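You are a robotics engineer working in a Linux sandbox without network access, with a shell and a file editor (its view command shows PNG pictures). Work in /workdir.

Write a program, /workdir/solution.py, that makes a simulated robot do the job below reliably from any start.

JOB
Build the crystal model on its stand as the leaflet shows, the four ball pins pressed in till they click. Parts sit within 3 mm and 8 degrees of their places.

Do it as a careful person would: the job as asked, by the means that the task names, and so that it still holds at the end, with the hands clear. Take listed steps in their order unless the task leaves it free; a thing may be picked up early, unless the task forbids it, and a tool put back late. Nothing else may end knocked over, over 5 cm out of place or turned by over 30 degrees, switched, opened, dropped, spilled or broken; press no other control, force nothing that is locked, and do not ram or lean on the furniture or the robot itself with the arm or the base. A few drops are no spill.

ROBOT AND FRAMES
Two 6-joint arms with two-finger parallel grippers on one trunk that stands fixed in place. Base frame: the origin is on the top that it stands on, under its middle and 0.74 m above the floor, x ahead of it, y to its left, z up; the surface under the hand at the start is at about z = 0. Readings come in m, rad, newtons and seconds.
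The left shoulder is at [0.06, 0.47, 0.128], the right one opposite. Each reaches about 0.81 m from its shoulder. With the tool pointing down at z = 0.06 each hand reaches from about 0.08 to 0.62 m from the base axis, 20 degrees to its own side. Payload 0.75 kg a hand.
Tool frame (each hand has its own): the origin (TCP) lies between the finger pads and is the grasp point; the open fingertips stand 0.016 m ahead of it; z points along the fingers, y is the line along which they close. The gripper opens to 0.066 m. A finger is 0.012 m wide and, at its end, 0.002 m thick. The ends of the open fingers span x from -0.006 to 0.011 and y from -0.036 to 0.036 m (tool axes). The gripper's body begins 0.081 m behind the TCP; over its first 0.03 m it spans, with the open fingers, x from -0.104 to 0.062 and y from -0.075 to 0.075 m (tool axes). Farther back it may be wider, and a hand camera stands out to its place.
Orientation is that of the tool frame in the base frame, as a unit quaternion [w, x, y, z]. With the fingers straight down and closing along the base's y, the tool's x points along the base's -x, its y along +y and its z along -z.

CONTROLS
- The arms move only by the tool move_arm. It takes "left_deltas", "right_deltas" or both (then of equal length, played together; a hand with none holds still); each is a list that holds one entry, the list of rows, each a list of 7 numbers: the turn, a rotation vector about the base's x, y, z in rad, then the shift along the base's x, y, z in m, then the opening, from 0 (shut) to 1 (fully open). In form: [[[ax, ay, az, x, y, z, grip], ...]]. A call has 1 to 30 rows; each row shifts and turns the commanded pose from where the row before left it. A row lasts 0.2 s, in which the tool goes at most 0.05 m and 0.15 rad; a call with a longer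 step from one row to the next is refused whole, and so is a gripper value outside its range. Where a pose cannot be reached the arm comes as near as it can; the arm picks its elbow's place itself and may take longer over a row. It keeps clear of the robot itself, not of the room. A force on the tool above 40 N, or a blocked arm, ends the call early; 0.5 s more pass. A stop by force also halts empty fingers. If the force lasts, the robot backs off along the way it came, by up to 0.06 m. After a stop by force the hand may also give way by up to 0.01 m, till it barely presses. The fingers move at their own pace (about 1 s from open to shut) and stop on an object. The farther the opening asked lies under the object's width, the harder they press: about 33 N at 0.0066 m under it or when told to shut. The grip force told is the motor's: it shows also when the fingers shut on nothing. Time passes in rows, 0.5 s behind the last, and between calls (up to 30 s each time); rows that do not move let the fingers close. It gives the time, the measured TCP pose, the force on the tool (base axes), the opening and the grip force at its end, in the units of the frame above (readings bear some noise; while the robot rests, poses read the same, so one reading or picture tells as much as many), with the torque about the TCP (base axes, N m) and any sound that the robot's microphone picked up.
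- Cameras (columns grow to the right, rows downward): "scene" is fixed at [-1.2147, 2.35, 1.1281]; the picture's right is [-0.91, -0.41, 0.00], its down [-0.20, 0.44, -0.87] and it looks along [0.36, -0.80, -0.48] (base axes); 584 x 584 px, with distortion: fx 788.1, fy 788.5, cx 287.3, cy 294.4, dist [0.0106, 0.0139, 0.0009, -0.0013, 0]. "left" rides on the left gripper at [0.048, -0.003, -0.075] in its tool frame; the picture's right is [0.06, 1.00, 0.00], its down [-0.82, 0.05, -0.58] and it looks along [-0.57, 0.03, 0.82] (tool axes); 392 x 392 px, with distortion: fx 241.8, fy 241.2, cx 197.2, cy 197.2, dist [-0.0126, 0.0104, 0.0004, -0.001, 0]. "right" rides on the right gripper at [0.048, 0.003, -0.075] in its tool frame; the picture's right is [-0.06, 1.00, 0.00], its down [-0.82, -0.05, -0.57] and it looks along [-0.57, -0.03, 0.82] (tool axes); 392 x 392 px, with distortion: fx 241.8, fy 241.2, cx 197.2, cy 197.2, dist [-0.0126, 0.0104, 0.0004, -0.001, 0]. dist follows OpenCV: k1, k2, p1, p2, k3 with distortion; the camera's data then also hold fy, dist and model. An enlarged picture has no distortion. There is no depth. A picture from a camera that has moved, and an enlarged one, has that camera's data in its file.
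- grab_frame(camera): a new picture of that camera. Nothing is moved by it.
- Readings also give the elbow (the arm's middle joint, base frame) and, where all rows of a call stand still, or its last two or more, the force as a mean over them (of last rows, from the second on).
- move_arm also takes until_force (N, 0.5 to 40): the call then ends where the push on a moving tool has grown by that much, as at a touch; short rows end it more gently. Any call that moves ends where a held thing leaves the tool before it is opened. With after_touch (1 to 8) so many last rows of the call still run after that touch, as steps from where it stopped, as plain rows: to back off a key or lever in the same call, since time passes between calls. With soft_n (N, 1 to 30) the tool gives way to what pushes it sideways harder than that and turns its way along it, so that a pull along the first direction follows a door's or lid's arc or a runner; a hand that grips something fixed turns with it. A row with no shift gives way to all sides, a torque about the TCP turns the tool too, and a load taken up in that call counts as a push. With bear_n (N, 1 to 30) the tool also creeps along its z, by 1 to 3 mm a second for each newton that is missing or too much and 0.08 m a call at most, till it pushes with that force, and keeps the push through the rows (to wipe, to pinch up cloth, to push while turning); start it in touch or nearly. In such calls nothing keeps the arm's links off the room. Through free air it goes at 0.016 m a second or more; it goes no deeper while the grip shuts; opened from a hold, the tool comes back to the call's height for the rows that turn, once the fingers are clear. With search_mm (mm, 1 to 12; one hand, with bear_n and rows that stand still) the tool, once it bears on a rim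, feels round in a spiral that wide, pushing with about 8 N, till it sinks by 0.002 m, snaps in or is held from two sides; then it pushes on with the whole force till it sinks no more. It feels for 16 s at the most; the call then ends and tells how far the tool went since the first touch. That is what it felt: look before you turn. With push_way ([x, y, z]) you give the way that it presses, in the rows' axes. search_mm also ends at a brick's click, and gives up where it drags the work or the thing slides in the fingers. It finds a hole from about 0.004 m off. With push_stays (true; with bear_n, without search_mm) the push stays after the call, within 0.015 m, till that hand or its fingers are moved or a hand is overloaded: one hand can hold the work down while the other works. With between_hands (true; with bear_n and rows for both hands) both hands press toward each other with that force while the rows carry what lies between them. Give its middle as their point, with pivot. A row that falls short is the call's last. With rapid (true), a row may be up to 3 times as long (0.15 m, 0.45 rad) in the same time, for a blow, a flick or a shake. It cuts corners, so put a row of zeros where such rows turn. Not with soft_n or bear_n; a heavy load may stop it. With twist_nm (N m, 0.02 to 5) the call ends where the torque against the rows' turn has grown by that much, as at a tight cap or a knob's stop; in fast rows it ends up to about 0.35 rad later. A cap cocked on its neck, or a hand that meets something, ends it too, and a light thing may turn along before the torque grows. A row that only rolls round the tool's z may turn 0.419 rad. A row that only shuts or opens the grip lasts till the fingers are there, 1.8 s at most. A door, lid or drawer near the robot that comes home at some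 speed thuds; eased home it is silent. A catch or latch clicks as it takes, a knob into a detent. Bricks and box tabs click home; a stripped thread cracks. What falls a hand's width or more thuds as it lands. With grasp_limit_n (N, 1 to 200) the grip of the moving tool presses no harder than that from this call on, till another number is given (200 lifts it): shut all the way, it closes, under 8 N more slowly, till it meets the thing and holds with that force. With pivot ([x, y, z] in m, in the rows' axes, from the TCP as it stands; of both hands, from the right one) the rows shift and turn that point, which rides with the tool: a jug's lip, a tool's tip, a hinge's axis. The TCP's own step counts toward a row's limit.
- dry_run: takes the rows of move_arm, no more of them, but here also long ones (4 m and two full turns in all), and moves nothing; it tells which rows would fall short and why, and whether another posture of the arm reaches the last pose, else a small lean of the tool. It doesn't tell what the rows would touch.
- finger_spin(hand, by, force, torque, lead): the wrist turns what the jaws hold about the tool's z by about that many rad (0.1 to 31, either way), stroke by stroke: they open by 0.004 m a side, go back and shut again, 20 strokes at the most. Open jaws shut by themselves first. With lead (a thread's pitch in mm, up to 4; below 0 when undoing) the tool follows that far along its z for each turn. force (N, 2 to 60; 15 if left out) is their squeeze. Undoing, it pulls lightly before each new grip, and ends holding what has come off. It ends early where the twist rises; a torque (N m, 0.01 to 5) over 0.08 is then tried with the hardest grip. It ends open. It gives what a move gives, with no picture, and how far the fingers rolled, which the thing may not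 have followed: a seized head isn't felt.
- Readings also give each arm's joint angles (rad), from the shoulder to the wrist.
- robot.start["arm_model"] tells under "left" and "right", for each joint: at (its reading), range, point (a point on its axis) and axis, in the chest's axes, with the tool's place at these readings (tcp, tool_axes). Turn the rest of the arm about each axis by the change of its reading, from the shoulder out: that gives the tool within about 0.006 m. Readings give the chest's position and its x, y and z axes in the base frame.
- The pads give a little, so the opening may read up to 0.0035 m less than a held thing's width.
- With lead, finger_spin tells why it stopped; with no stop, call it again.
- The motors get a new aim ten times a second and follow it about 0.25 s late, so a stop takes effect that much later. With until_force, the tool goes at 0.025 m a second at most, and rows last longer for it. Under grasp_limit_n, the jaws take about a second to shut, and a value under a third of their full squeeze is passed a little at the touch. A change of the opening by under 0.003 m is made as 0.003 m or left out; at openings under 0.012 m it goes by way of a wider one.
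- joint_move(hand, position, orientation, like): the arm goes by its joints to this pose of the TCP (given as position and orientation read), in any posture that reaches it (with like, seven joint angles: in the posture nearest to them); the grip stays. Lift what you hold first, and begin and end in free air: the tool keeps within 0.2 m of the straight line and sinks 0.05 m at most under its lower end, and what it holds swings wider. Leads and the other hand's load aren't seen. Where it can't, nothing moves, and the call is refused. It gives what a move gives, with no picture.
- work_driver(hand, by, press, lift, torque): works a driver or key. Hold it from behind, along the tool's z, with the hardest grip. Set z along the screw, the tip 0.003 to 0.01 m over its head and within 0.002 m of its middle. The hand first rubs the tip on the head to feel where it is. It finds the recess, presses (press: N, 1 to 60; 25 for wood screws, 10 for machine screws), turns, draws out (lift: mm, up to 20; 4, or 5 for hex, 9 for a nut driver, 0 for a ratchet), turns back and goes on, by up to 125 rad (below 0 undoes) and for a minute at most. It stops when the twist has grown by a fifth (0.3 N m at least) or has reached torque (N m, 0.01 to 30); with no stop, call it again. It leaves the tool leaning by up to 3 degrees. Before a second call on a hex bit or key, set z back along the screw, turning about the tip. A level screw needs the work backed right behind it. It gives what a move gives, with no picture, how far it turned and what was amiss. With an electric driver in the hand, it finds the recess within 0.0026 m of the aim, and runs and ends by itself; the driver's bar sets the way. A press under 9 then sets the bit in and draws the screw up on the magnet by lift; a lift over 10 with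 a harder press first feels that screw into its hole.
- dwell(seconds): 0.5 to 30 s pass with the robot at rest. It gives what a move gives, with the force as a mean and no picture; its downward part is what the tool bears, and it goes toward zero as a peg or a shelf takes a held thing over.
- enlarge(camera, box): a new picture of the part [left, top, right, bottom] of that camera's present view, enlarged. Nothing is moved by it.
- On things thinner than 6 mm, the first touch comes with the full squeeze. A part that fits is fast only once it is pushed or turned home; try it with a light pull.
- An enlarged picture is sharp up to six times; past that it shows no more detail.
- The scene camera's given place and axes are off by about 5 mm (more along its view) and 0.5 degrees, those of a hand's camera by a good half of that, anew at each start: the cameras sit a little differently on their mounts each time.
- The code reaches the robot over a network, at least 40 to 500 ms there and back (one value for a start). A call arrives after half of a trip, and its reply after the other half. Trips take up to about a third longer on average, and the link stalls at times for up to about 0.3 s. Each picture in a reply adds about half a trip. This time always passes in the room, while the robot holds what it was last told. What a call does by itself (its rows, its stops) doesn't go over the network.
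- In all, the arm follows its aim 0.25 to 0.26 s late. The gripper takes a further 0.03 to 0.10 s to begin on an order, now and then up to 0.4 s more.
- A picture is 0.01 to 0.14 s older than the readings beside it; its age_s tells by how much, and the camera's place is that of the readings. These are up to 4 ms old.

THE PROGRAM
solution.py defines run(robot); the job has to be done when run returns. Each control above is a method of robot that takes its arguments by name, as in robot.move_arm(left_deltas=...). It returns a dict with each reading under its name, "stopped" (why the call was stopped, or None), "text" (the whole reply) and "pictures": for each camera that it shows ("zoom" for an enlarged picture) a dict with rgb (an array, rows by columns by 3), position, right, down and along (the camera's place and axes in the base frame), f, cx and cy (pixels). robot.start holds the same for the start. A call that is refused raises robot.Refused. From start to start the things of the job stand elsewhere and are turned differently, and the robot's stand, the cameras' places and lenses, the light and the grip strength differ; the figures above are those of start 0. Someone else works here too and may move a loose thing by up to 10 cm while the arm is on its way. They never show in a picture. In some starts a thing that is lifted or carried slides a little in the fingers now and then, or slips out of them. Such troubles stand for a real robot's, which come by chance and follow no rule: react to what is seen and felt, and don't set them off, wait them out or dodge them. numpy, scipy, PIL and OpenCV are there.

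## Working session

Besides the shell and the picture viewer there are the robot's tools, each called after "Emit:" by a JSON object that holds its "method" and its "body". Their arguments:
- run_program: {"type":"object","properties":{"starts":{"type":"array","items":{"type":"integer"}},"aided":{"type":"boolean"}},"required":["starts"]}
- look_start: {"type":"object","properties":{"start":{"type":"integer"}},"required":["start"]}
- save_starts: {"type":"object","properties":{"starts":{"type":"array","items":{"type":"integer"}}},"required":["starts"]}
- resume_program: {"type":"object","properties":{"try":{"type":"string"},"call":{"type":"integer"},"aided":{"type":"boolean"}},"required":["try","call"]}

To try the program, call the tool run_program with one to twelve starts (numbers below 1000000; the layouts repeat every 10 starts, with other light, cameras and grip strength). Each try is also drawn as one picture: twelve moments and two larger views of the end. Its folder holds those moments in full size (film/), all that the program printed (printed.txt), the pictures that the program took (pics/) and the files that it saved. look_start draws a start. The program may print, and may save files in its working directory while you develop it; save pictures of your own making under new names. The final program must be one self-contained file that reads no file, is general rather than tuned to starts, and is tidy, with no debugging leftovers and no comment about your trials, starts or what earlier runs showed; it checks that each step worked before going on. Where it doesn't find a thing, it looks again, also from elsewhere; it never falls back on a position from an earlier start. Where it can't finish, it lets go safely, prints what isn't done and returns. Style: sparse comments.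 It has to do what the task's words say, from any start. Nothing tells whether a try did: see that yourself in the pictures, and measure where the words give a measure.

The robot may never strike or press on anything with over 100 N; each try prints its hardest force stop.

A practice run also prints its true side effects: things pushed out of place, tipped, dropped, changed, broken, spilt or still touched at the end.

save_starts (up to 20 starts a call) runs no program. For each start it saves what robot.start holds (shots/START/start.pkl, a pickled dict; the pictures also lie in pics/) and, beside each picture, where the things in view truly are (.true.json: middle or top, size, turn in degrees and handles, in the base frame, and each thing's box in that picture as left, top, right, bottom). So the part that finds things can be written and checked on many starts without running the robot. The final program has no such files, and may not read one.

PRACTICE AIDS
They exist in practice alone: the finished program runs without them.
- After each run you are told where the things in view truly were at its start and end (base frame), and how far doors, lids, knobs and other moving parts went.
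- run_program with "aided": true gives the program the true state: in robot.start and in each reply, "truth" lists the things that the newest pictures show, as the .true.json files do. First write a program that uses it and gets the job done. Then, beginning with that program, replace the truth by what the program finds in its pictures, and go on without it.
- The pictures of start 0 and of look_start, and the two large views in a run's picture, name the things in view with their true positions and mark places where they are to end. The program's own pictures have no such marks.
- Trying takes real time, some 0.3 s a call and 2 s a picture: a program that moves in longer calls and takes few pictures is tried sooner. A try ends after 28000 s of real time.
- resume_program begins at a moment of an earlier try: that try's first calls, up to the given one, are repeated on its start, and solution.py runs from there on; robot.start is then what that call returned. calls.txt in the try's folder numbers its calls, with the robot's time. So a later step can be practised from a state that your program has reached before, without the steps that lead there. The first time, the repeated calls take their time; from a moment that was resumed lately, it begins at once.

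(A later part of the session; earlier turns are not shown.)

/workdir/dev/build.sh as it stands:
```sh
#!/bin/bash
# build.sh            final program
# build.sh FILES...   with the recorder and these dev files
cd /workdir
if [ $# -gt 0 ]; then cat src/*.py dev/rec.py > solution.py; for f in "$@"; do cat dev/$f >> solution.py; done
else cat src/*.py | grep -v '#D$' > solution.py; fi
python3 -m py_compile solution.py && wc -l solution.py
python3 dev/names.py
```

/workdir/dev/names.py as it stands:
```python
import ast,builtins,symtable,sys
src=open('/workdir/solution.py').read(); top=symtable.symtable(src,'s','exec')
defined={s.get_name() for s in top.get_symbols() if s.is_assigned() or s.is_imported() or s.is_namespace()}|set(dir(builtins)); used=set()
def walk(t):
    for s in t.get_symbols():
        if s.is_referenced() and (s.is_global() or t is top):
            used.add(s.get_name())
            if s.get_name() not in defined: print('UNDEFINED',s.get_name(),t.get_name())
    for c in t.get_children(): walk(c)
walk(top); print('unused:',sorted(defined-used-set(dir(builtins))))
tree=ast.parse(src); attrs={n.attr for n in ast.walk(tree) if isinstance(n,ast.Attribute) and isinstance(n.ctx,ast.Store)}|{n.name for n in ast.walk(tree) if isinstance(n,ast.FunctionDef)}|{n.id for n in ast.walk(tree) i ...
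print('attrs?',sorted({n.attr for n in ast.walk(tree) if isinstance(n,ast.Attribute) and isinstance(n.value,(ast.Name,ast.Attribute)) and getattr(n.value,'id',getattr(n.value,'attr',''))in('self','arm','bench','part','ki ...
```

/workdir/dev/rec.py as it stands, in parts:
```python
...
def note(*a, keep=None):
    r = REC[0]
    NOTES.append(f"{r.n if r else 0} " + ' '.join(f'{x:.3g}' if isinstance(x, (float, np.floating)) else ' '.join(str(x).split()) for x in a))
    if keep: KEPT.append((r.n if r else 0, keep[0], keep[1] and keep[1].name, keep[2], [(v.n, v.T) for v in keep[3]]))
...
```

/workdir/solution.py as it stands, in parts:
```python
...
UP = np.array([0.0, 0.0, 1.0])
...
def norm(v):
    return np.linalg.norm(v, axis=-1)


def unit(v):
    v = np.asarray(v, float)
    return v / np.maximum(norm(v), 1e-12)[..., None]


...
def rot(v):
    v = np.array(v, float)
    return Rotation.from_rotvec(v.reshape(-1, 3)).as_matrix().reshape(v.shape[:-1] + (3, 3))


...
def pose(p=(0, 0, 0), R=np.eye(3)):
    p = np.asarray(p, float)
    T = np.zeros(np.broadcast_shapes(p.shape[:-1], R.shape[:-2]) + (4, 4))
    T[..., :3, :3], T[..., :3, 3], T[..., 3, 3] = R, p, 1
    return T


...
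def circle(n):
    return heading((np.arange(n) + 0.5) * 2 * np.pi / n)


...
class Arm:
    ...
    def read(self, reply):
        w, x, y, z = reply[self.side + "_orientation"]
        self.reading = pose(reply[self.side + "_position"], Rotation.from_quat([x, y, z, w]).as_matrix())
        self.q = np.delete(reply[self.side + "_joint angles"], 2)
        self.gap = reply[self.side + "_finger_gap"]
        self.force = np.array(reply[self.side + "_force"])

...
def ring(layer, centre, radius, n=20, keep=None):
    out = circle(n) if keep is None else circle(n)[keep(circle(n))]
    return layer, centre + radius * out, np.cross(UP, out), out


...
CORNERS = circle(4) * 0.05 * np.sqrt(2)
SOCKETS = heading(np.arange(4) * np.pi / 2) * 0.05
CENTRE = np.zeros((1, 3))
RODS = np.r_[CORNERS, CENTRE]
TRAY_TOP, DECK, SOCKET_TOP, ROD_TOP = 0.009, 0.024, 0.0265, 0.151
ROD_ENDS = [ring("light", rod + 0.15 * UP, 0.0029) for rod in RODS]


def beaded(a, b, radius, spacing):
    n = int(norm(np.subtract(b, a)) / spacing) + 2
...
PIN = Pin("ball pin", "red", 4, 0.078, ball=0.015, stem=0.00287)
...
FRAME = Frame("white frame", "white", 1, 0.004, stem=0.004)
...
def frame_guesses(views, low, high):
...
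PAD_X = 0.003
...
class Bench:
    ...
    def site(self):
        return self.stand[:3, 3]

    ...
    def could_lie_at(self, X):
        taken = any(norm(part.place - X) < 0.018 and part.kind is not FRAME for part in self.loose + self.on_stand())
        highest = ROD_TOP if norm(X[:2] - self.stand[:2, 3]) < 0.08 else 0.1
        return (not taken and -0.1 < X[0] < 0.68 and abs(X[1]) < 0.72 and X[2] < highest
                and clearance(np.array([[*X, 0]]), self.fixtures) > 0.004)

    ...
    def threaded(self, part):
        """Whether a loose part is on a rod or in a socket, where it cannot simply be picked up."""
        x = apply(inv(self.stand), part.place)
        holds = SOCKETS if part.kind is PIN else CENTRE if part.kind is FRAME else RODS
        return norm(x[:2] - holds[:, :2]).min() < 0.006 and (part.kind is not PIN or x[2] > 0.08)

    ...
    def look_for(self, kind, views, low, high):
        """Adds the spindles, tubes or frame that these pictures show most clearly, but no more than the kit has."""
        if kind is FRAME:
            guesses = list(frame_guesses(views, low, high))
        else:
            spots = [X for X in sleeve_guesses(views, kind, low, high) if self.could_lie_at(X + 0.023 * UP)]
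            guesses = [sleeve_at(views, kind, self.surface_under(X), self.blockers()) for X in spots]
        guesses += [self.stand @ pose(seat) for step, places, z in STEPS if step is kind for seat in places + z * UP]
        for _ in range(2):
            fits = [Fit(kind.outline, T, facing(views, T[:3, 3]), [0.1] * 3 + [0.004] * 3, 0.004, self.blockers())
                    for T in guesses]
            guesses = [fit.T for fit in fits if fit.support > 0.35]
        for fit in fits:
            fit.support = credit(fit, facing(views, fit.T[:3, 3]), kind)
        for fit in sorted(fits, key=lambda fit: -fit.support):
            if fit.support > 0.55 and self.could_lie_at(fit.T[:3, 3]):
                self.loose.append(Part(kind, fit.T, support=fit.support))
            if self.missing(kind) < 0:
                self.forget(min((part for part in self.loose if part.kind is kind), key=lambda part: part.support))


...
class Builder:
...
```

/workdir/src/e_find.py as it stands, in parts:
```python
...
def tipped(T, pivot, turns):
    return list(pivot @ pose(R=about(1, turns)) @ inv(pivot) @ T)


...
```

```bash
cd /workdir && python - <<'EOF'
import glob
def rep(a,b):
    hits=[p for p in glob.glob('src/*.py') if a in open(p).read()]
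    assert len(hits)==1,(a,hits); s=open(hits[0]).read(); assert s.count(a)==1; open(hits[0],'w').write(s.replace(a,b))
rep('''        holds = SOCKETS if part.kind is PIN else CENTRE if part.kind is FRAME else RODS
''','''        if part.kind is FRAME:
            return norm(x[:2]) < 0.006 and x[2] < ROD_TOP - 0.02
        holds = SOCKETS if part.kind is PIN else RODS
''')
rep('''            guesses = list(frame_guesses(views, low, high))
''','''            guesses = [*frame_guesses(views, low, high), *self.stand @ CAUGHT_ON_RODS]
''')
rep('''            if fit.support > 0.55 and self.could_lie_at(fit.T[:3, 3]):
''','''            around_model = kind is FRAME and norm(fit.T[:2, 3] - self.site[:2]) < 0.02
            if fit.support > 0.55 and (around_model or self.could_lie_at(fit.T[:3, 3])):
''')
rep('''ROD_ENDS = [ring("light", rod + 0.15 * UP, 0.0029) for rod in RODS]
''','''ROD_ENDS = [ring("light", rod + 0.15 * UP, 0.0029) for rod in RODS]
CAUGHT_ON_RODS = np.array([pose((ROD_TOP + 0.004 - 0.055 * norm(tilt)) * UP, rot(tilt))
                           for tilt in np.r_[CENTRE, 0.1 * unit(np.r_[CORNERS, SOCKETS]), 0.2 * circle(12)]])
''')
EOF
cat > dev/x_hang.py <<'EOF'
_line_up, _measure, _release, HANG = Builder.line_up, Builder.measure_hold, Builder.release, []
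def line_up(self, arm, T, entry, feet):
    if arm.held is FRAME and not HANG:
        g = np.random.default_rng(int(abs(self.robot.start['pictures']['left']['f']) * 1e4) + int(abs(self.robot.start['left_position'][1]) * 1e5))
        turn = g.choice([-1, -1, 1]) * g.uniform(0.2, 0.34)
        arm.hold = tipped(arm.hold, pose([PAD_X, 0, 0.006]), [turn])[0]
        HANG.append(True); note('INJECTED tilt', turn)
    _line_up(self, arm, T, entry, feet)
def measure(self, arm, *a):
    return True if HANG == [True] else _measure(self, arm, *a)
def release(self, arm):
    if HANG: HANG[0] = False
    _release(self, arm)
_mount = Builder.mount
def mount(self, *a):
    try: _mount(self, *a)
    finally:
        if HANG: HANG[0] = False
Builder.line_up, Builder.measure_hold, Builder.release, Builder.mount = line_up, measure, release, mount
EOF
dev/build.sh x_hang.py; python -c "
import solution as S; print(S.CAUGHT_ON_RODS.shape, [*S.np.eye(4) @ S.CAUGHT_ON_RODS][3].round(3))"; df -h /workdir | tail -1
```

```text
2223 solution.py
unused: ['run']
attrs? ['sum']
(21, 4, 4) [[ 1.    0.   -0.07  0.  ]
 [ 0.    1.    0.07  0.  ]
 [ 0.07 -0.07  0.99  0.15]
 [ 0.    0.    0.    1.  ]]
/dev/vda        252G  2.6G   79G   4% /
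```

Emit:
{"method": "run_program", "body": {"starts": [140,141,142,143,144,145,146,147,148,149]}}

```text
start 140: the program ran to its end; ended at 1577 s after 797 calls; force stops 1, the hardest at 40 N; side effects: none; picture: runs/028_start140/film.png
truly, at the start (base frame, m): crystal model stand middle [0.304, 0.068, 0.075], turned 99.0 degrees; green bead middle [0.069, 0.31, 0.016], turned 148.0 degrees; green bead middle [0.231, 0.428, 0.025], turned -65.0 degrees; green bead middle [0.382, 0.257, 0.025], turned -173.0 degrees; red bead middle [0.273, 0.278, 0.023], turned -146.0 degrees; green bead middle [0.289, 0.382, 0.025], turned -72.0 degrees; green bead middle [0.278, 0.171, 0.017], turned 127.0 degrees; green bead middle [0.424, 0.419, 0.025], turned -177.0 degrees; green bead middle [0.438, 0.36, 0.025], turned 71.0 degrees; red bead middle [0.435, 0.253, 0.023], turned -136.0 degrees; grey spindle bead middle [0.499, 0.363, 0.036], turned 85.0 degrees; black spacer tube middle [0.255, -0.16, 0.039], turned -90.0 degrees; black spacer tube middle [0.315, -0.16, 0.039], turned -90.0 degrees; black spacer tube middle [0.375, -0.16, 0.039], turned -90.0 degrees; black spacer tube middle [0.435, -0.16, 0.039], turned -90.0 degrees; white square frame middle [0.4, -0.295, 0.021], turned -90.0 degrees
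truly, at the end (base frame, m): crystal model stand middle [0.306, 0.066, 0.075], turned 98.0 degrees; green bead middle [0.35, 0.123, 0.14], turned -159.0 degrees; green bead middle [0.264, 0.01, 0.04], turned -123.0 degrees; green bead middle [0.264, 0.01, 0.14], turned 15.0 degrees; green bead middle [0.25, 0.109, 0.04], turned -11.0 degrees; red bead middle [0.307, 0.066, 0.04], turned -21.0 degrees; green bead middle [0.363, 0.023, 0.04], turned 125.0 degrees; green bead middle [0.349, 0.122, 0.04], turned -83.0 degrees; green bead middle [0.362, 0.023, 0.14], turned -16.0 degrees; green bead middle [0.251, 0.109, 0.14], turned -161.0 degrees; grey spindle bead middle [0.307, 0.066, 0.09], turned 18.0 degrees; black spacer tube middle [0.349, 0.122, 0.086], turned 52.0 degrees; black spacer tube middle [0.264, 0.009, 0.086], turned -23.0 degrees; black spacer tube middle [0.362, 0.023, 0.086], turned 4.0 degrees; black spacer tube middle [0.251, 0.109, 0.086], turned -143.0 degrees; white square frame middle [0.306, 0.066, 0.12], turned -83.0 degrees
fitted 20 cpu 121 wall 1923 halts 6

start 141: the program ran to its end; ended at 1544 s after 744 calls; force stops 0; side effects: none; picture: runs/028_start141/film.png
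truly, at the start (base frame, m): crystal model stand middle [0.294, -0.039, 0.075], turned -172.0 degrees; green bead middle [0.252, 0.255, 0.025], turned 5.0 degrees; green bead middle [0.321, 0.427, 0.016], turned 127.0 degrees; green bead middle [0.349, 0.168, 0.025], turned 155.0 degrees; red bead middle [0.097, 0.125, 0.014], turned -130.0 degrees; green bead middle [0.409, 0.21, 0.025], turned 115.0 degrees; green bead middle [0.488, 0.041, 0.017], turned -15.0 degrees; green bead middle [0.24, 0.068, 0.017], turned -9.0 degrees; green bead middle [0.409, 0.117, 0.025], turned 26.0 degrees; red bead middle [0.341, 0.337, 0.023], turned -49.0 degrees; grey spindle bead middle [0.394, 0.36, 0.045], turned 31.0 degrees; black spacer tube middle [0.248, -0.257, 0.039], turned -90.0 degrees; black spacer tube middle [0.308, -0.258, 0.039], turned -90.0 degrees; black spacer tube middle [0.368, -0.258, 0.039], turned -90.0 degrees; black spacer tube middle [0.428, -0.259, 0.039], turned -90.0 degrees; white square frame middle [0.392, -0.394, 0.021], turned -90.0 degrees
truly, at the end (base frame, m): crystal model stand middle [0.294, -0.039, 0.075], turned -172.0 degrees; green bead middle [0.336, 0.018, 0.14], turned 75.0 degrees; green bead middle [0.35, -0.081, 0.14], turned -153.0 degrees; green bead middle [0.251, -0.096, 0.14], turned 52.0 degrees; green bead middle [0.35, -0.081, 0.04], turned -115.0 degrees; red bead middle [0.293, -0.039, 0.04], turned -18.0 degrees; green bead middle [0.237, 0.004, 0.14], turned 155.0 degrees; green bead middle [0.251, -0.095, 0.04], turned 2.0 degrees; green bead middle [0.336, 0.018, 0.04], turned 132.0 degrees; green bead middle [0.237, 0.004, 0.04], turned 27.0 degrees; red bead middle [0.293, -0.038, 0.14], turned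 91.0 degrees; grey spindle bead middle [0.294, -0.039, 0.09], turned -96.0 degrees; black spacer tube middle [0.35, -0.081, 0.086], turned -142.0 degrees; black spacer tube middle [0.251, -0.095, 0.086], turned -52.0 degrees; black spacer tube middle [0.237, 0.003, 0.086], turned -98.0 degrees; white square frame middle [0.294, -0.039, 0.12], turned -82.0 degrees
fitted 20 cpu 124 wall 1906 halts 3

start 142: the program ran to its end; ended at 1511 s after 840 calls; force stops 0; side effects: none; picture: runs/028_start142/film.png
truly, at the start (base frame, m): crystal model stand middle [0.288, 0.029, 0.075], turned 11.0 degrees; green bead middle [0.266, 0.452, 0.025], turned 13.0 degrees; green bead middle [0.182, 0.395, 0.016], turned 158.0 degrees; green bead middle [0.131, 0.301, 0.016], turned -158.0 degrees; green bead middle [0.272, 0.165, 0.016], turned 124.0 degrees; red bead middle [0.18, 0.241, 0.014], turned -47.0 degrees; green bead middle [0.359, 0.493, 0.016], turned 6.0 degrees; green bead middle [0.51, 0.33, 0.017], turned 92.0 degrees; green bead middle [0.423, 0.375, 0.025], turned -2.0 degrees; green bead middle [0.455, 0.218, 0.025], turned -18.0 degrees; red bead middle [0.455, 0.509, 0.015], turned -161.0 degrees; grey spindle bead middle [0.376, 0.302, 0.045], turned 86.0 degrees; black spacer tube middle [0.256, -0.152, 0.039], turned -94.0 degrees; black spacer tube middle [0.316, -0.156, 0.039], turned -94.0 degrees; black spacer tube middle [0.376, -0.16, 0.039], turned -94.0 degrees; black spacer tube middle [0.436, -0.164, 0.039], turned -94.0 degrees
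truly, at the end (base frame, m): crystal model stand middle [0.288, 0.028, 0.075], turned 11.0 degrees; green bead middle [0.249, -0.03, 0.14], turned 97.0 degrees; green bead middle [0.328, 0.087, 0.14], turned -101.0 degrees; green bead middle [0.249, -0.03, 0.04], turned -39.0 degrees; green bead middle [0.23, 0.068, 0.04], turned 158.0 degrees; red bead middle [0.288, 0.028, 0.14], turned -156.0 degrees; green bead middle [0.347, -0.012, 0.14], turned -78.0 degrees; green bead middle [0.23, 0.069, 0.14], turned -20.0 degrees; green bead middle [0.347, -0.011, 0.04], turned 96.0 degrees; green bead middle [0.328, 0.087, 0.04], turned 108.0 degrees; grey spindle bead middle [0.289, 0.028, 0.09], turned -53.0 degrees; black spacer tube middle [0.248, -0.03, 0.086], turned 37.0 degrees; black spacer tube middle [0.346, -0.012, 0.086], turned 141.0 degrees; black spacer tube middle [0.23, 0.068, 0.086], turned -143.0 degrees; white square frame middle [0.289, 0.028, 0.12], turned -169.0 degrees; red ball pin middle [0.279, 0.078, 0.058], turned 43.0 degrees
fitted 20 cpu 153 wall 1805 halts 3

start 143: the program ran to its end; ended at 1566 s after 802 calls; force stops 0; side effects: none; picture: runs/028_start143/film.png
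truly, at the start (base frame, m): crystal model stand middle [0.303, 0.012, 0.075], turned 47.0 degrees; green bead middle [0.188, 0.494, 0.017], turned 50.0 degrees; green bead middle [0.26, 0.371, 0.025], turned -90.0 degrees; green bead middle [0.074, 0.268, 0.016], turned -90.0 degrees; green bead middle [0.445, 0.269, 0.025], turned -36.0 degrees; red bead middle [0.121, 0.288, 0.014], turned 0.0 degrees; green bead middle [0.325, 0.309, 0.025], turned -90.0 degrees; green bead middle [0.374, 0.251, 0.025], turned 139.0 degrees; green bead middle [0.267, 0.579, 0.017], turned 167.0 degrees; red bead middle [0.294, 0.249, 0.023], turned 150.0 degrees; grey spindle bead middle [0.404, 0.403, 0.045], turned 46.0 degrees; black spacer tube middle [0.252, -0.16, 0.039], turned -88.0 degrees; black spacer tube middle [0.312, -0.158, 0.039], turned -88.0 degrees; black spacer tube middle [0.372, -0.156, 0.039], turned -88.0 degrees; black spacer tube middle [0.432, -0.154, 0.039], turned -88.0 degrees; white square frame middle [0.402, -0.29, 0.021], turned -88.0 degrees
truly, at the end (base frame, m): crystal model stand middle [0.303, 0.011, 0.075], turned 46.0 degrees; green bead middle [0.374, 0.013, 0.14], turned 35.0 degrees; green bead middle [0.301, 0.082, 0.14], turned 93.0 degrees; green bead middle [0.304, -0.06, 0.04], turned 129.0 degrees; green bead middle [0.232, 0.009, 0.04], turned 60.0 degrees; red bead middle [0.303, 0.011, 0.14], turned -162.0 degrees; green bead middle [0.374, 0.013, 0.04], turned 125.0 degrees; green bead middle [0.301, 0.082, 0.04], turned -9.0 degrees; green bead middle [0.304, -0.06, 0.14], turned 63.0 degrees; green bead middle [0.232, 0.01, 0.14], turned 152.0 degrees; red bead middle [0.302, 0.011, 0.04], turned -164.0 degrees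; grey spindle bead middle [0.302, 0.011, 0.09], turned 127.0 degrees; black spacer tube middle [0.232, 0.009, 0.086], turned -176.0 degrees; black spacer tube middle [0.305, -0.06, 0.086], turned 125.0 degrees; black spacer tube middle [0.301, 0.081, 0.086], turned -159.0 degrees; white square frame middle [0.303, 0.011, 0.12], turned 46.0 degrees
fitted 20 cpu 153 wall 1903 halts 4

start 144: the program ran to its end; ended at 1455 s after 810 calls; force stops 0; side effects: none; picture: runs/028_start144/film.png
truly, at the start (base frame, m): crystal model stand middle [0.355, 0.058, 0.075], turned 33.0 degrees; green bead middle [0.101, 0.23, 0.016], turned 64.0 degrees; green bead middle [0.277, 0.42, 0.025], turned 5.0 degrees; green bead middle [0.26, 0.247, 0.025], turned -90.0 degrees; green bead middle [0.489, 0.355, 0.025], turned 93.0 degrees; red bead middle [0.26, 0.309, 0.023], turned -90.0 degrees; green bead middle [0.442, 0.216, 0.025], turned -96.0 degrees; green bead middle [0.325, 0.247, 0.025], turned -90.0 degrees; green bead middle [0.476, 0.435, 0.025], turned 81.0 degrees; green bead middle [0.479, 0.296, 0.025], turned -79.0 degrees; red bead middle [0.306, 0.479, 0.014], turned -4.0 degrees; grey spindle bead middle [0.366, 0.302, 0.045], turned -27.0 degrees; black spacer tube middle [0.255, -0.16, 0.039], turned -90.0 degrees; black spacer tube middle [0.315, -0.16, 0.039], turned -90.0 degrees; black spacer tube middle [0.375, -0.16, 0.039], turned -90.0 degrees; black spacer tube middle [0.435, -0.16, 0.039], turned -90.0 degrees
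truly, at the end (base frame, m): crystal model stand middle [0.354, 0.058, 0.075], turned 33.0 degrees; green bead middle [0.285, 0.073, 0.14], turned -38.0 degrees; green bead middle [0.34, -0.011, 0.14], turned 157.0 degrees; green bead middle [0.34, -0.011, 0.04], turned 36.0 degrees; green bead middle [0.369, 0.127, 0.14], turned 50.0 degrees; red bead middle [0.354, 0.058, 0.04], turned 101.0 degrees; green bead middle [0.286, 0.073, 0.04], turned -122.0 degrees; green bead middle [0.369, 0.128, 0.04], turned 77.0 degrees; green bead middle [0.423, 0.043, 0.14], turned 172.0 degrees; green bead middle [0.423, 0.044, 0.04], turned 172.0 degrees; red bead middle [0.354, 0.059, 0.14], turned 163.0 degrees; grey spindle bead middle [0.354, 0.058, 0.09], turned -129.0 degrees; black spacer tube middle [0.369, 0.128, 0.086], turned -116.0 degrees; black spacer tube middle [0.285, 0.073, 0.086], turned -179.0 degrees; black spacer tube middle [0.34, -0.011, 0.086], turned 50.0 degrees; black spacer tube middle [0.424, 0.043, 0.086], turned -16.0 degrees
fitted 20 cpu 131 wall 1720 halts 3

start 145: the program ran to its end; ended at 1697 s after 849 calls; force stops 1, the hardest at 40 N; side effects: none; picture: runs/028_start145/film.png
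truly, at the start (base frame, m): crystal model stand middle [0.325, 0.05, 0.075], turned 150.0 degrees; green bead middle [0.195, 0.259, 0.025], turned -66.0 degrees; green bead middle [0.088, 0.337, 0.016], turned 127.0 degrees; green bead middle [0.093, 0.241, 0.016], turned -162.0 degrees; green bead middle [0.402, 0.324, 0.025], turned -67.0 degrees; red bead middle [0.148, 0.364, 0.015], turned 137.0 degrees; green bead middle [0.229, 0.558, 0.017], turned -8.0 degrees; green bead middle [0.322, 0.456, 0.025], turned 8.0 degrees; green bead middle [0.34, 0.305, 0.026], turned -176.0 degrees; green bead middle [0.164, 0.201, 0.016], turned -96.0 degrees; red bead middle [0.337, 0.229, 0.023], turned -69.0 degrees; grey spindle bead middle [0.281, 0.256, 0.045], turned 61.0 degrees; black spacer tube middle [0.205, -0.16, 0.039], turned -90.0 degrees; black spacer tube middle [0.265, -0.16, 0.039], turned -90.0 degrees; black spacer tube middle [0.325, -0.16, 0.039], turned -90.0 degrees; black spacer tube middle [0.385, -0.16, 0.039], turned -90.0 degrees
truly, at the end (base frame, m): crystal model stand middle [0.314, 0.041, 0.075], turned -149.0 degrees; green bead middle [0.297, -0.028, 0.04], turned 17.0 degrees; green bead middle [0.246, 0.058, 0.14], turned -112.0 degrees; green bead middle [0.332, 0.109, 0.14], turned 150.0 degrees; green bead middle [0.383, 0.023, 0.04], turned -131.0 degrees; red bead middle [0.314, 0.041, 0.14], turned -74.0 degrees; green bead middle [0.297, -0.028, 0.14], turned 50.0 degrees; green bead middle [0.383, 0.024, 0.14], turned 84.0 degrees; green bead middle [0.332, 0.109, 0.04], turned -30.0 degrees; green bead middle [0.246, 0.058, 0.04], turned 177.0 degrees; red bead middle [0.314, 0.04, 0.04], turned -1.0 degrees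; grey spindle bead middle [0.314, 0.041, 0.09], turned 31.0 degrees; black spacer tube middle [0.245, 0.059, 0.086], turned 64.0 degrees; black spacer tube middle [0.297, -0.028, 0.086], turned 106.0 degrees; black spacer tube middle [0.382, 0.023, 0.086], turned -94.0 degrees; black spacer tube middle [0.331, 0.109, 0.086], turned 93.0 degrees
fitted 20 cpu 154 wall 2092 halts 4

start 146: the program ran to its end; ended at 1714 s after 766 calls; force stops 2, the hardest at 40 N; side effects: cm frame is still touched; picture: runs/028_start146/film.png
truly, at the start (base frame, m): crystal model stand middle [0.238, -0.094, 0.075], turned 36.0 degrees; green bead middle [0.116, 0.355, 0.016], turned -118.0 degrees; green bead middle [0.077, 0.243, 0.016], turned -131.0 degrees; green bead middle [0.16, 0.17, 0.017], turned 61.0 degrees; green bead middle [0.453, 0.252, 0.025], turned 150.0 degrees; red bead middle [0.239, 0.195, 0.023], turned 114.0 degrees; green bead middle [0.353, 0.123, 0.025], turned -75.0 degrees; green bead middle [0.403, 0.379, 0.016], turned 0.0 degrees; red bead middle [0.413, 0.106, 0.023], turned -139.0 degrees; grey spindle bead middle [0.464, 0.305, 0.045], turned -66.0 degrees; black spacer tube middle [0.255, -0.26, 0.039], turned -90.0 degrees; black spacer tube middle [0.315, -0.26, 0.039], turned -90.0 degrees; black spacer tube middle [0.375, -0.26, 0.039], turned -90.0 degrees; black spacer tube middle [0.435, -0.26, 0.039], turned -90.0 degrees; white square frame middle [0.4, -0.395, 0.021], turned -90.0 degrees; red ball pin middle [0.199, -0.325, 0.01], turned 157.0 degrees
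truly, at the end (base frame, m): crystal model stand middle [0.295, -0.044, 0.075], turned 7.0 degrees; green bead middle [0.116, 0.355, 0.016], turned -118.0 degrees; green bead middle [0.351, -0.087, 0.04], turned -82.0 degrees; green bead middle [0.239, 0.0, 0.04], turned -90.0 degrees; green bead middle [0.252, -0.099, 0.04], turned -171.0 degrees; red bead middle [0.296, -0.043, 0.14], turned 149.0 degrees; green bead middle [0.338, 0.012, 0.04], turned -122.0 degrees; green bead middle [0.491, 0.378, 0.016], turned 86.0 degrees; red bead middle [0.296, -0.044, 0.04], turned -9.0 degrees; grey spindle bead middle [0.296, -0.044, 0.09], turned 97.0 degrees; black spacer tube middle [0.252, -0.1, 0.086], turned -80.0 degrees; black spacer tube middle [0.351, -0.087, 0.086], turned 42.0 degrees; black spacer tube middle [0.239, -0.001, 0.086], turned 109.0 degrees; black spacer tube middle [0.339, 0.012, 0.086], turned -117.0 degrees; white square frame middle [0.226, -0.077, 0.062], turned -75.0 degrees; red ball pin middle [0.302, -0.094, 0.058], turned -40.0 degrees
STOPPED there is no clear way
While withdrawing: there is no clear way.
While withdrawing: there is no clear way.
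While withdrawing: there is no clear way.
fitted 15 cpu 203 wall 2031 halts 15

start 147: the program ran to its end; ended at 1352 s after 703 calls; force stops 0; side effects: none; picture: runs/028_start147/film.png
truly, at the start (base frame, m): crystal model stand middle [0.237, 0.072, 0.075], turned 113.0 degrees; green bead middle [0.093, 0.25, 0.016], turned 131.0 degrees; green bead middle [0.204, 0.497, 0.016], turned 143.0 degrees; green bead middle [0.23, 0.363, 0.025], turned 130.0 degrees; green bead middle [0.287, 0.418, 0.025], turned -7.0 degrees; green bead middle [0.301, 0.226, 0.025], turned 178.0 degrees; green bead middle [0.457, 0.229, 0.025], turned -45.0 degrees; green bead middle [0.383, 0.5, 0.016], turned -16.0 degrees; green bead middle [0.38, 0.247, 0.025], turned -102.0 degrees; red bead middle [0.324, 0.339, 0.023], turned -22.0 degrees; black spacer tube middle [0.255, -0.16, 0.039], turned -90.0 degrees; black spacer tube middle [0.315, -0.16, 0.039], turned -90.0 degrees; black spacer tube middle [0.375, -0.16, 0.039], turned -90.0 degrees; black spacer tube middle [0.435, -0.16, 0.039], turned -90.0 degrees; white square frame middle [0.4, -0.295, 0.021], turned -90.0 degrees; red ball pin middle [0.287, -0.234, 0.019], turned 166.0 degrees
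truly, at the end (base frame, m): crystal model stand middle [0.239, 0.069, 0.075], turned 111.0 degrees; green bead middle [0.268, 0.134, 0.04], turned 34.0 degrees; green bead middle [0.175, 0.098, 0.14], turned 178.0 degrees; green bead middle [0.211, 0.005, 0.04], turned 33.0 degrees; green bead middle [0.267, 0.134, 0.14], turned -150.0 degrees; red bead middle [0.24, 0.069, 0.14], turned 10.0 degrees; green bead middle [0.304, 0.041, 0.14], turned 4.0 degrees; green bead middle [0.304, 0.041, 0.04], turned 147.0 degrees; green bead middle [0.211, 0.004, 0.14], turned -67.0 degrees; green bead middle [0.175, 0.098, 0.04], turned 79.0 degrees; red bead middle [0.239, 0.069, 0.04], turned -81.0 degrees; grey spindle bead middle [0.239, 0.069, 0.09], turned -29.0 degrees; black spacer tube middle [0.211, 0.005, 0.086], turned 175.0 degrees; black spacer tube middle [0.304, 0.041, 0.086], turned 92.0 degrees; black spacer tube middle [0.174, 0.098, 0.086], turned 57.0 degrees; black spacer tube middle [0.267, 0.134, 0.086], turned -10.0 degrees
fitted 20 cpu 123 wall 1685 halts 5

start 148: the program ran to its end; ended at 1941 s after 893 calls; force stops 0; side effects: none; picture: runs/028_start148/film.png
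truly, at the start (base frame, m): crystal model stand middle [0.38, 0.062, 0.075], turned 178.0 degrees; green bead middle [0.221, 0.336, 0.025], turned 5.0 degrees; green bead middle [0.342, 0.287, 0.025], turned 97.0 degrees; red bead middle [0.199, 0.498, 0.014], turned 4.0 degrees; green bead middle [0.48, 0.271, 0.025], turned -165.0 degrees; green bead middle [0.511, 0.343, 0.017], turned -98.0 degrees; green bead middle [0.437, 0.152, 0.017], turned 135.0 degrees; green bead middle [0.483, 0.454, 0.025], turned 68.0 degrees; red bead middle [0.273, 0.171, 0.014], turned -12.0 degrees; grey spindle bead middle [0.351, 0.203, 0.036], turned 67.0 degrees; black spacer tube middle [0.255, -0.16, 0.039], turned -90.0 degrees; black spacer tube middle [0.315, -0.16, 0.039], turned -90.0 degrees; black spacer tube middle [0.375, -0.16, 0.039], turned -90.0 degrees; black spacer tube middle [0.435, -0.16, 0.039], turned -90.0 degrees; white square frame middle [0.4, -0.295, 0.021], turned -90.0 degrees; red ball pin middle [0.255, -0.215, 0.057], turned -90.0 degrees
truly, at the end (base frame, m): crystal model stand middle [0.38, 0.062, 0.075], turned 177.0 degrees; green bead middle [0.328, 0.015, 0.14], turned 161.0 degrees; green bead middle [0.328, 0.014, 0.04], turned -37.0 degrees; green bead middle [0.428, 0.009, 0.14], turned -42.0 degrees; red bead middle [0.381, 0.062, 0.14], turned 105.0 degrees; green bead middle [0.433, 0.109, 0.04], turned -109.0 degrees; green bead middle [0.433, 0.11, 0.14], turned 145.0 degrees; green bead middle [0.333, 0.115, 0.04], turned -163.0 degrees; green bead middle [0.333, 0.115, 0.14], turned -14.0 degrees; red bead middle [0.38, 0.063, 0.04], turned -39.0 degrees; grey spindle bead middle [0.381, 0.063, 0.09], turned 155.0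 degrees; black spacer tube middle [0.432, 0.109, 0.086], turned -107.0 degrees; black spacer tube middle [0.333, 0.114, 0.086], turned -138.0 degrees; black spacer tube middle [0.328, 0.014, 0.086], turned -155.0 degrees; black spacer tube middle [0.428, 0.01, 0.086], turned 11.0 degrees; white square frame middle [0.38, 0.061, 0.12], turned -3.0 degrees
fitted 20 cpu 191 wall 2140 halts 4

start 149: the program ran to its end; ended at 1852 s after 902 calls; force stops 6, the hardest at 40 N; side effects: none; picture: runs/028_start149/film.png
truly, at the start (base frame, m): crystal model stand middle [0.323, 0.042, 0.075], turned -73.0 degrees; green bead middle [0.125, 0.33, 0.016], turned 134.0 degrees; green bead middle [0.254, 0.518, 0.016], turned -23.0 degrees; green bead middle [0.271, 0.292, 0.025], turned -99.0 degrees; green bead middle [0.329, 0.415, 0.025], turned -63.0 degrees; red bead middle [0.123, 0.249, 0.014], turned 15.0 degrees; green bead middle [0.362, 0.353, 0.025], turned -21.0 degrees; green bead middle [0.481, 0.377, 0.025], turned 176.0 degrees; green bead middle [0.424, 0.359, 0.025], turned -11.0 degrees; red bead middle [0.453, 0.253, 0.023], turned -74.0 degrees; grey spindle bead middle [0.387, 0.259, 0.045], turned -66.0 degrees; black spacer tube middle [0.249, -0.165, 0.039], turned -87.0 degrees; black spacer tube middle [0.309, -0.161, 0.039], turned -87.0 degrees; black spacer tube middle [0.369, -0.157, 0.039], turned -87.0 degrees; black spacer tube middle [0.429, -0.154, 0.039], turned -87.0 degrees; white square frame middle [0.402, -0.29, 0.021], turned -87.0 degrees
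truly, at the end (base frame, m): crystal model stand middle [0.284, 0.035, 0.075], turned -60.0 degrees; green bead middle [0.352, 0.016, 0.04], turned -88.0 degrees; green bead middle [0.353, 0.017, 0.14], turned 96.0 degrees; green bead middle [0.216, 0.053, 0.04], turned -123.0 degrees; green bead middle [0.303, 0.104, 0.14], turned 42.0 degrees; red bead middle [0.284, 0.035, 0.14], turned 46.0 degrees; green bead middle [0.303, 0.103, 0.04], turned 177.0 degrees; green bead middle [0.216, 0.054, 0.14], turned -19.0 degrees; green bead middle [0.266, -0.033, 0.14], turned -105.0 degrees; red bead middle [0.284, 0.035, 0.04], turned -36.0 degrees; grey spindle bead middle [0.285, 0.035, 0.09], turned -119.0 degrees; black spacer tube middle [0.217, 0.054, 0.086], turned -100.0 degrees; black spacer tube middle [0.265, -0.033, 0.086], turned 71.0 degrees; black spacer tube middle [0.352, 0.016, 0.086], turned 43.0 degrees; black spacer tube middle [0.303, 0.103, 0.086], turned -130.0 degrees; white square frame middle [0.284, 0.036, 0.12], turned -150.0 degrees
fitted 20 cpu 200 wall 2457 halts 11
```

```bash
cd /workdir && cp dev/final_027.py solution.py; for f in runs/028_start*/notes.txt; do echo "## $f snaps $(grep -c -i 'snap' $f)"; awk '/====/{on=($0~/frame/)} on && /INJECTED|HALT|seated|inspect|CALL|put down/' $f | cut -c1-150 | head -24; done
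```

```text
## runs/028_start140/notes.txt snaps 4
668 inspect white frame [ 396.87 -294.6 21.88] [-0. 0. 1.] 0.921
679 INJECTED tilt -0.244
687 seated 0.78 159 [-3.69 2.16 3.27 -1.8 -3.52 -0.41]
## runs/028_start141/notes.txt snaps 4
558 inspect white frame [ 389.65 -393.17 22.24] [-0. 0. 1.] 0.909
570 INJECTED tilt -0.25
582 seated 0.267 135 [10.74 2.33 -2.22 0.19 -0.4 -0.1 ]
585 seated 0.124 145 [-2.54 3.71 1.64 0.57 -0.82 -0.66]
588 seated 0.0909 110 [ 0.81 -18.81 4.58 0.01 1.12 0.01]
591 seated 0.106 170 [ 0.39 3.9 -10.91 0.27 0.89 0.12]
591 HALT a part has gone from its place
601 inspect white frame [291.34 -38.31 142.74] [0.21 0.03 0.98] 0.89
621 seated 0.773 119 [-2.06 -0.09 -2.69 0.04 -0.3 0.52]
## runs/028_start142/notes.txt snaps 4
638 inspect white frame [ 386.71 -298.68 22.04] [-0. 0. 1.] 0.915
649 INJECTED tilt -0.241
661 seated 0.288 132 [ 4.03 -7.14 -3.2 0.61 -0.5 0.91]
664 seated 0.092 163 [22.16 2.98 -6.81 0.25 -0.19 0.44]
667 seated 0.108 195 [ 7.16 -15.09 4.1 0.02 0.61 -0.77]
670 seated 0.0811 185 [-2.55 6.3 -7.25 0.59 0.26 -0.26]
670 HALT a part has gone from its place
680 inspect white frame [285.28 26.82 141.45] [0.21 0.04 0.98] 0.875
700 seated 0.833 66 [-0.89 -0.02 3.64 0.49 0.2 0.38]
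## runs/028_start143/notes.txt snaps 4
614 inspect white frame [ 410.7 -279.9 21.89] [ 0. -0. 1.] 0.935
626 INJECTED tilt -0.211
638 seated 0.234 145 [-11.16 17.55 -4.67 0.03 -0.86 0.73]
642 seated 0.115 183 [ 5.79 -5.54 4.82 -0.32 -0.6 0.98]
645 seated 0.116 198 [ 7.74 20.2 13.43 -0.2 -0.13 0.62]
648 seated 0.141 135 [-14.02 -17.05 -6.58 -0.25 0.31 0.37]
648 HALT a part has gone from its place
658 inspect white frame [304.02 20.13 142.17] [-0.17 0.16 0.97] 0.904
677 seated 0.81 121 [-3.21 -1.22 -2.48 0.47 0.28 0.71]
## runs/028_start144/notes.txt snaps 4
637 inspect white frame [ 403.63 -303.7 21.7 ] [-0. 0. 1.] 0.939
649 INJECTED tilt -0.306
660 HALT the right arm fell short
663 seated 0.0552 145 [-10.75 3.04 7.73 0.14 0.05 -0.35]
666 seated 0.176 159 [-24.1 10.92 -14.13 0.57 0.76 0.04]
669 seated 0.0889 180 [-16.72 -18.12 -0.49 -0.06 -0.26 -0.3 ]
672 seated 0.0909 165 [-12.03 -14.29 11.97 -0.6 0.41 -0.05]
672 HALT a part has gone from its place
682 inspect white frame [359.07 51.55 140.7 ] [-0.13 0.21 0.97] 0.849
706 seated 0.701 117 [-1.75 -3.57 -0.67 -0.06 0.47 -0.5 ]
## runs/028_start145/notes.txt snaps 4
659 inspect white frame [ 341.84 -296.63 22.2 ] [ 0. -0. 1.] 0.907
671 INJECTED tilt -0.269
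682 seated 0.0946 148 [-4.62 0.63 4.51 -0.03 1.57 -1.12]
685 seated 0.212 198 [13.12 31.54 -8.6 1.26 -1.18 1.69]
688 seated 0.142 197 [-9.38 15.94 10.37 -1.4 -0.51 2.08]
691 seated 0.154 136 [-21.88 10.31 -0.79 0.21 1.23 0.13]
691 HALT a part has gone from its place
701 inspect white frame [313.78 42.2 141.03] [-0.21 0.13 0.97] 0.902
716 CALL ['stopped in row 10 (left hand): the force on the tool passed its limit at 40 N (the readings are from after the stop); the commanded pose is
716 HALT the left arm's move ended early: stopped in row 10 (left hand): the force on the tool passed its limit at 40 N (the readings are from after t
737 seated 0.612 98 [-1.37 -1.9 -1.54 0.19 0.48 0.27]
## runs/028_start146/notes.txt snaps 4
596 inspect white frame [ 410.83 -390.26 22.12] [-0. 0. 1.] 0.963
607 INJECTED tilt -0.305
617 CALL ["right hand out of reach, approached as far as the arm can: row 1 (row 1: the arm can't take that pose from this posture; short by 0.0 m and
617 HALT a place is out of the right arm's reach
684 inspect white frame [245.06 -89.56 140.61] [-0.15 0.2 0.97] 0.808
700 CALL ['stopped in row 14 (right hand): the force on the tool passed its limit at 40 N (the readings are from after the stop); the commanded pose i
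700 HALT the right arm's move ended early: stopped in row 14 (right hand): the force on the tool passed its limit at 40 N (the readings are from after
703 CALL ['stopped in row 5 (right hand): the force on the tool passed its limit at 40 N (the readings are from after the stop); the commanded pose is
703 HALT the right arm's move ended early: stopped in row 5 (right hand): the force on the tool passed its limit at 40 N (the readings are from after 
716 seated 0.0915 142 [-14.17 8.62 -12.97 0.96 0.12 0.83]
720 seated 0.188 133 [ 5.72 25.14 -4.44 0.28 1.57 -0.52]
723 seated 0.154 104 [-4.54 -6.35 12.76 -0.23 -0.71 -1.7 ]
726 seated 0.125 136 [-4.7 -6.26 0.61 -0.28 -0.31 1.08]
726 HALT a part has gone from its place
736 inspect white frame [233.94 -72.84 28.47] [0. 0. 1.] 0.907
747 HALT there is no clear way
748 HALT there is no clear way
749 HALT there is no clear way
750 HALT there is no clear way
751 HALT there is no clear way
753 HALT there is no clear way
755 HALT there is no clear way
757 HALT there is no clear way
759 HALT there is no clear way
## runs/028_start147/notes.txt snaps 4
563 inspect white frame [ 402.16 -297.74 22.03] [0. 0. 1.] 0.931
574 INJECTED tilt -0.247
578 HALT the right arm fell short
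580 HALT the right arm fell short
594 seated 0.789 128 [ 2.69 2.32 -1.73 -0.06 -0.2 0.07]
## runs/028_start148/notes.txt snaps 4
661 inspect white frame [ 404.43 -294.88 21.49] [ 0. -0. 1.] 0.908
672 INJECTED tilt -0.319
673 HALT the right arm fell short
680 put down [ 0.4 -0.29 0.02] [ 3.67 -0.56 -2.29 -0.37 0.8 1.03] [1.5 1.7 3.4]
686 inspect white frame [ 404. -293.99 21.85] [-0.01 -0.01 1. ] 0.88
709 seated 0.655 84 [-2.25 0.69 2.23 -0.15 -0.32 0.18]
## runs/028_start149/notes.txt snaps 4
670 inspect white frame [ 390.75 -285.99 22.34] [0. 0. 1.] 0.962
681 INJECTED tilt 0.282
692 seated 0.354 82 [ 7.81 21.6 22.42 1.43 -0.08 2.24]
695 seated 0.259 58 [-1.15 -9.97 22.24 -1.07 -2.18 0.2 ]
698 seated 0.147 163 [-8.19 -2.32 6.95 2.15 -0.53 -0.38]
701 seated 0.0984 193 [-0.93 2.09 -2.64 -0.63 0.51 0.7 ]
701 HALT a part has gone from its place
711 inspect white frame [309.31 45.47 140.94] [-0.24 -0.08 0.97] 0.885
725 HALT the left arm fell short
731 CALL ['stopped in row 15 (left hand): the force on the tool passed its limit at 40 N (the readings are from after the stop); the commanded pose is
731 HALT the left arm's move ended early: stopped in row 15 (left hand): the force on the tool passed its limit at 40 N (the readings are from after t
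737 CALL ['stopped in row 7 (left hand): the force on the tool passed its limit at 40 N (the readings are from after the stop); the commanded pose is 
737 HALT the left arm's move ended early: stopped in row 7 (left hand): the force on the tool passed its limit at 40 N (the readings are from after th
743 HALT the left arm fell short
746 CALL ['stopped in row 6 (left hand): the force on the tool passed its limit at 40 N (the readings are from after the stop); the commanded pose is 
746 HALT the left arm's move ended early: stopped in row 6 (left hand): the force on the tool passed its limit at 40 N (the readings are from after th
752 CALL ['stopped in row 8 (left hand): the force on the tool passed its limit at 40 N (the readings are from after the stop); the commanded pose is 
752 HALT the left arm's move ended early: stopped in row 8 (left hand): the force on the tool passed its limit at 40 N (the readings are from after th
755 CALL ['stopped in row 8 (left hand): the force on the tool passed its limit at 40 N (the readings are from after the stop); the commanded pose is 
755 HALT the left arm's move ended early: stopped in row 8 (left hand): the force on the tool passed its limit at 40 N (the readings are from after th
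758 CALL ['stopped in row 5 (left hand): the force on the tool passed its limit at 40 N (the readings are from after the stop); the commanded pose is 
758 HALT the left arm's move ended early: stopped in row 5 (left hand): the force on the tool passed its limit at 40 N (the readings are from after th
770 put down [0.1 0.15 0. ] [ 2.88 1.2 -1.41 -0.36 0.02 10.99] [ 0. -0.7 3.5]
776 inspect white frame [ 99.02 151.25 4.38] [-0. -0. 1.] 0.947
```

```bash
cd /workdir; ls; ls src src_027 dev | head -150; cat dev/build.sh; wc -l src/*.py; diff -r src src_027
```

```text
__pycache__
dev
keep133
keepf
pics
runs
shots
solution.py
src
src_027
start0
v
dev:
base0.py
build.sh
cal.pkl
calls.py
cand.py
check_end.py
dryfit.py
dryfit2.py
dryfit3.py
e.py
final_024.py
final_027.py
frameset.py
geofit.py
good_018.py
good_020.py
kin.py
lib.py
mont.py
names.py
nt.sh
rec.py
show.py
stitch.py
sub.py
t.py
t2.py
t3.py
t4.py
t5.py
t6.py
t7.py
t8.py
t9.py
t_enter.py
t_frame133.py
t_frames.py
t_frames2.py
t_frames3.py
t_frames4.py
t_hold.py
t_lying.py
t_plan.py
t_push.py
t_route.py
t_slide.py
t_stand.py
t_top.py
t_tube.py
t_turn.py
trays.pkl
x_drop.py
x_dry.py
x_dry2.py
x_ghost.py
x_hang.py
x_none.py
x_pins.py
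x_servo.py
x_stair.py
x_survey.py

src:
a_base.py
b_arm.py
c_view.py
c_wfit.py
c_xkit.py
d_cal.py
e_find.py
f_bench.py
g_plan.py
h_build.py

src_027:
a_base.py
b_arm.py
c_view.py
c_wfit.py
c_xkit.py
d_cal.py
e_find.py
f_bench.py
g_plan.py
h_build.py
#!/bin/bash
# build.sh            final program
# build.sh FILES...   with the recorder and these dev files
cd /workdir
if [ $# -gt 0 ]; then cat src/*.py dev/rec.py > solution.py; for f in "$@"; do cat dev/$f >> solution.py; done
else cat src/*.py | grep -v '#D$' > solution.py; fi
python3 -m py_compile solution.py && wc -l solution.py
python3 dev/names.py
   119 src/a_base.py
   239 src/b_arm.py
   175 src/c_view.py
   132 src/c_wfit.py
   124 src/c_xkit.py
    90 src/d_cal.py
   228 src/e_find.py
   233 src/f_bench.py
   260 src/g_plan.py
   563 src/h_build.py
  2163 total
diff -r src/c_view.py src_027/c_view.py
6c6
<                                                     (-0.06, (-0.025, 0.031), (0.004, 0.023))) for x in xs for y in ys])
---
>                                                     (-0.06, (-0.025, 0.031), (0.0, 0.023))) for x in xs for y in ys])
diff -r src/c_xkit.py src_027/c_xkit.py
11,12d10
< CAUGHT_ON_RODS = np.array([pose((ROD_TOP + 0.004 - 0.055 * norm(tilt)) * UP, rot(tilt))
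<                            for tilt in np.r_[CENTRE, 0.1 * unit(np.r_[CORNERS, SOCKETS]), 0.2 * circle(12)]])
89c87
<                       ring("dark", c + 0.003 * up, 0.0036, 12)]
---
>                       ring("dark", c + self.foot * up, 0.005, 10)]
diff -r src/e_find.py src_027/e_find.py
161,164d160
< def tipped(T, pivot, turns):
<     return list(pivot @ pose(R=about(1, turns)) @ inv(pivot) @ T)
< 
< 
168,176c164,168
<         guesses = tipped(T, grip, cone * np.array([0, -0.25, 0.25, -0.5, 0.5, -0.8, 0.8]))
<         guesses += [shifted(T, -slide * UP) for slide in ((0.004, 0.008) if kind is FRAME else (0.011, 0.017))]
<         moved = [fit_part([view], kind, guess, 0.06, 0.003) for guess in guesses]
<         guesses = [T] + [fit.T for fit in moved]
<         if kind is FRAME:  # a tilt about its nearest eye shows only at the far one
<             likely = max(moved, key=lambda fit: fit.support).T
<             eye = min(apply(likely, CORNERS), key=lambda X: norm(X - view.eye))
<             guesses += tipped(likely, pose(eye, grip[:3, :3]), np.linspace(-0.45, 0.45, 31))
<         fits = [fit_part([view], kind, guess, 0.015, 0.001) for guess in guesses]
---
>         turns = cone * np.array([0, -0.25, 0.25, -0.5, 0.5, -0.8, 0.8])
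>         guesses = [grip @ pose(R=about(1, turn)) @ inv(grip) @ T for turn in turns]
>         guesses += [shifted(T, -slide * UP) for slide in (0.011, 0.017)]
>         moved = [fit_part([view], kind, guess, 0.06, 0.003).T for guess in guesses]
>         fits = [fit_part([view], kind, guess, 0.015, 0.001) for guess in [T, *moved]]
diff -r src/f_bench.py src_027/f_bench.py
176,178c176
<         if part.kind is FRAME:
<             return norm(x[:2]) < 0.006 and x[2] < ROD_TOP - 0.02
<         holds = SOCKETS if part.kind is PIN else RODS
---
>         holds = SOCKETS if part.kind is PIN else CENTRE if part.kind is FRAME else RODS
217c215
<             guesses = [*frame_guesses(views, low, high), *self.stand @ CAUGHT_ON_RODS]
---
>             guesses = list(frame_guesses(views, low, high))
229,230c227
<             around_model = kind is FRAME and norm(fit.T[:2, 3] - self.site[:2]) < 0.02
<             if fit.support > 0.55 and (around_model or self.could_lie_at(fit.T[:3, 3])):
---
>             if fit.support > 0.55 and self.could_lie_at(fit.T[:3, 3]):
```

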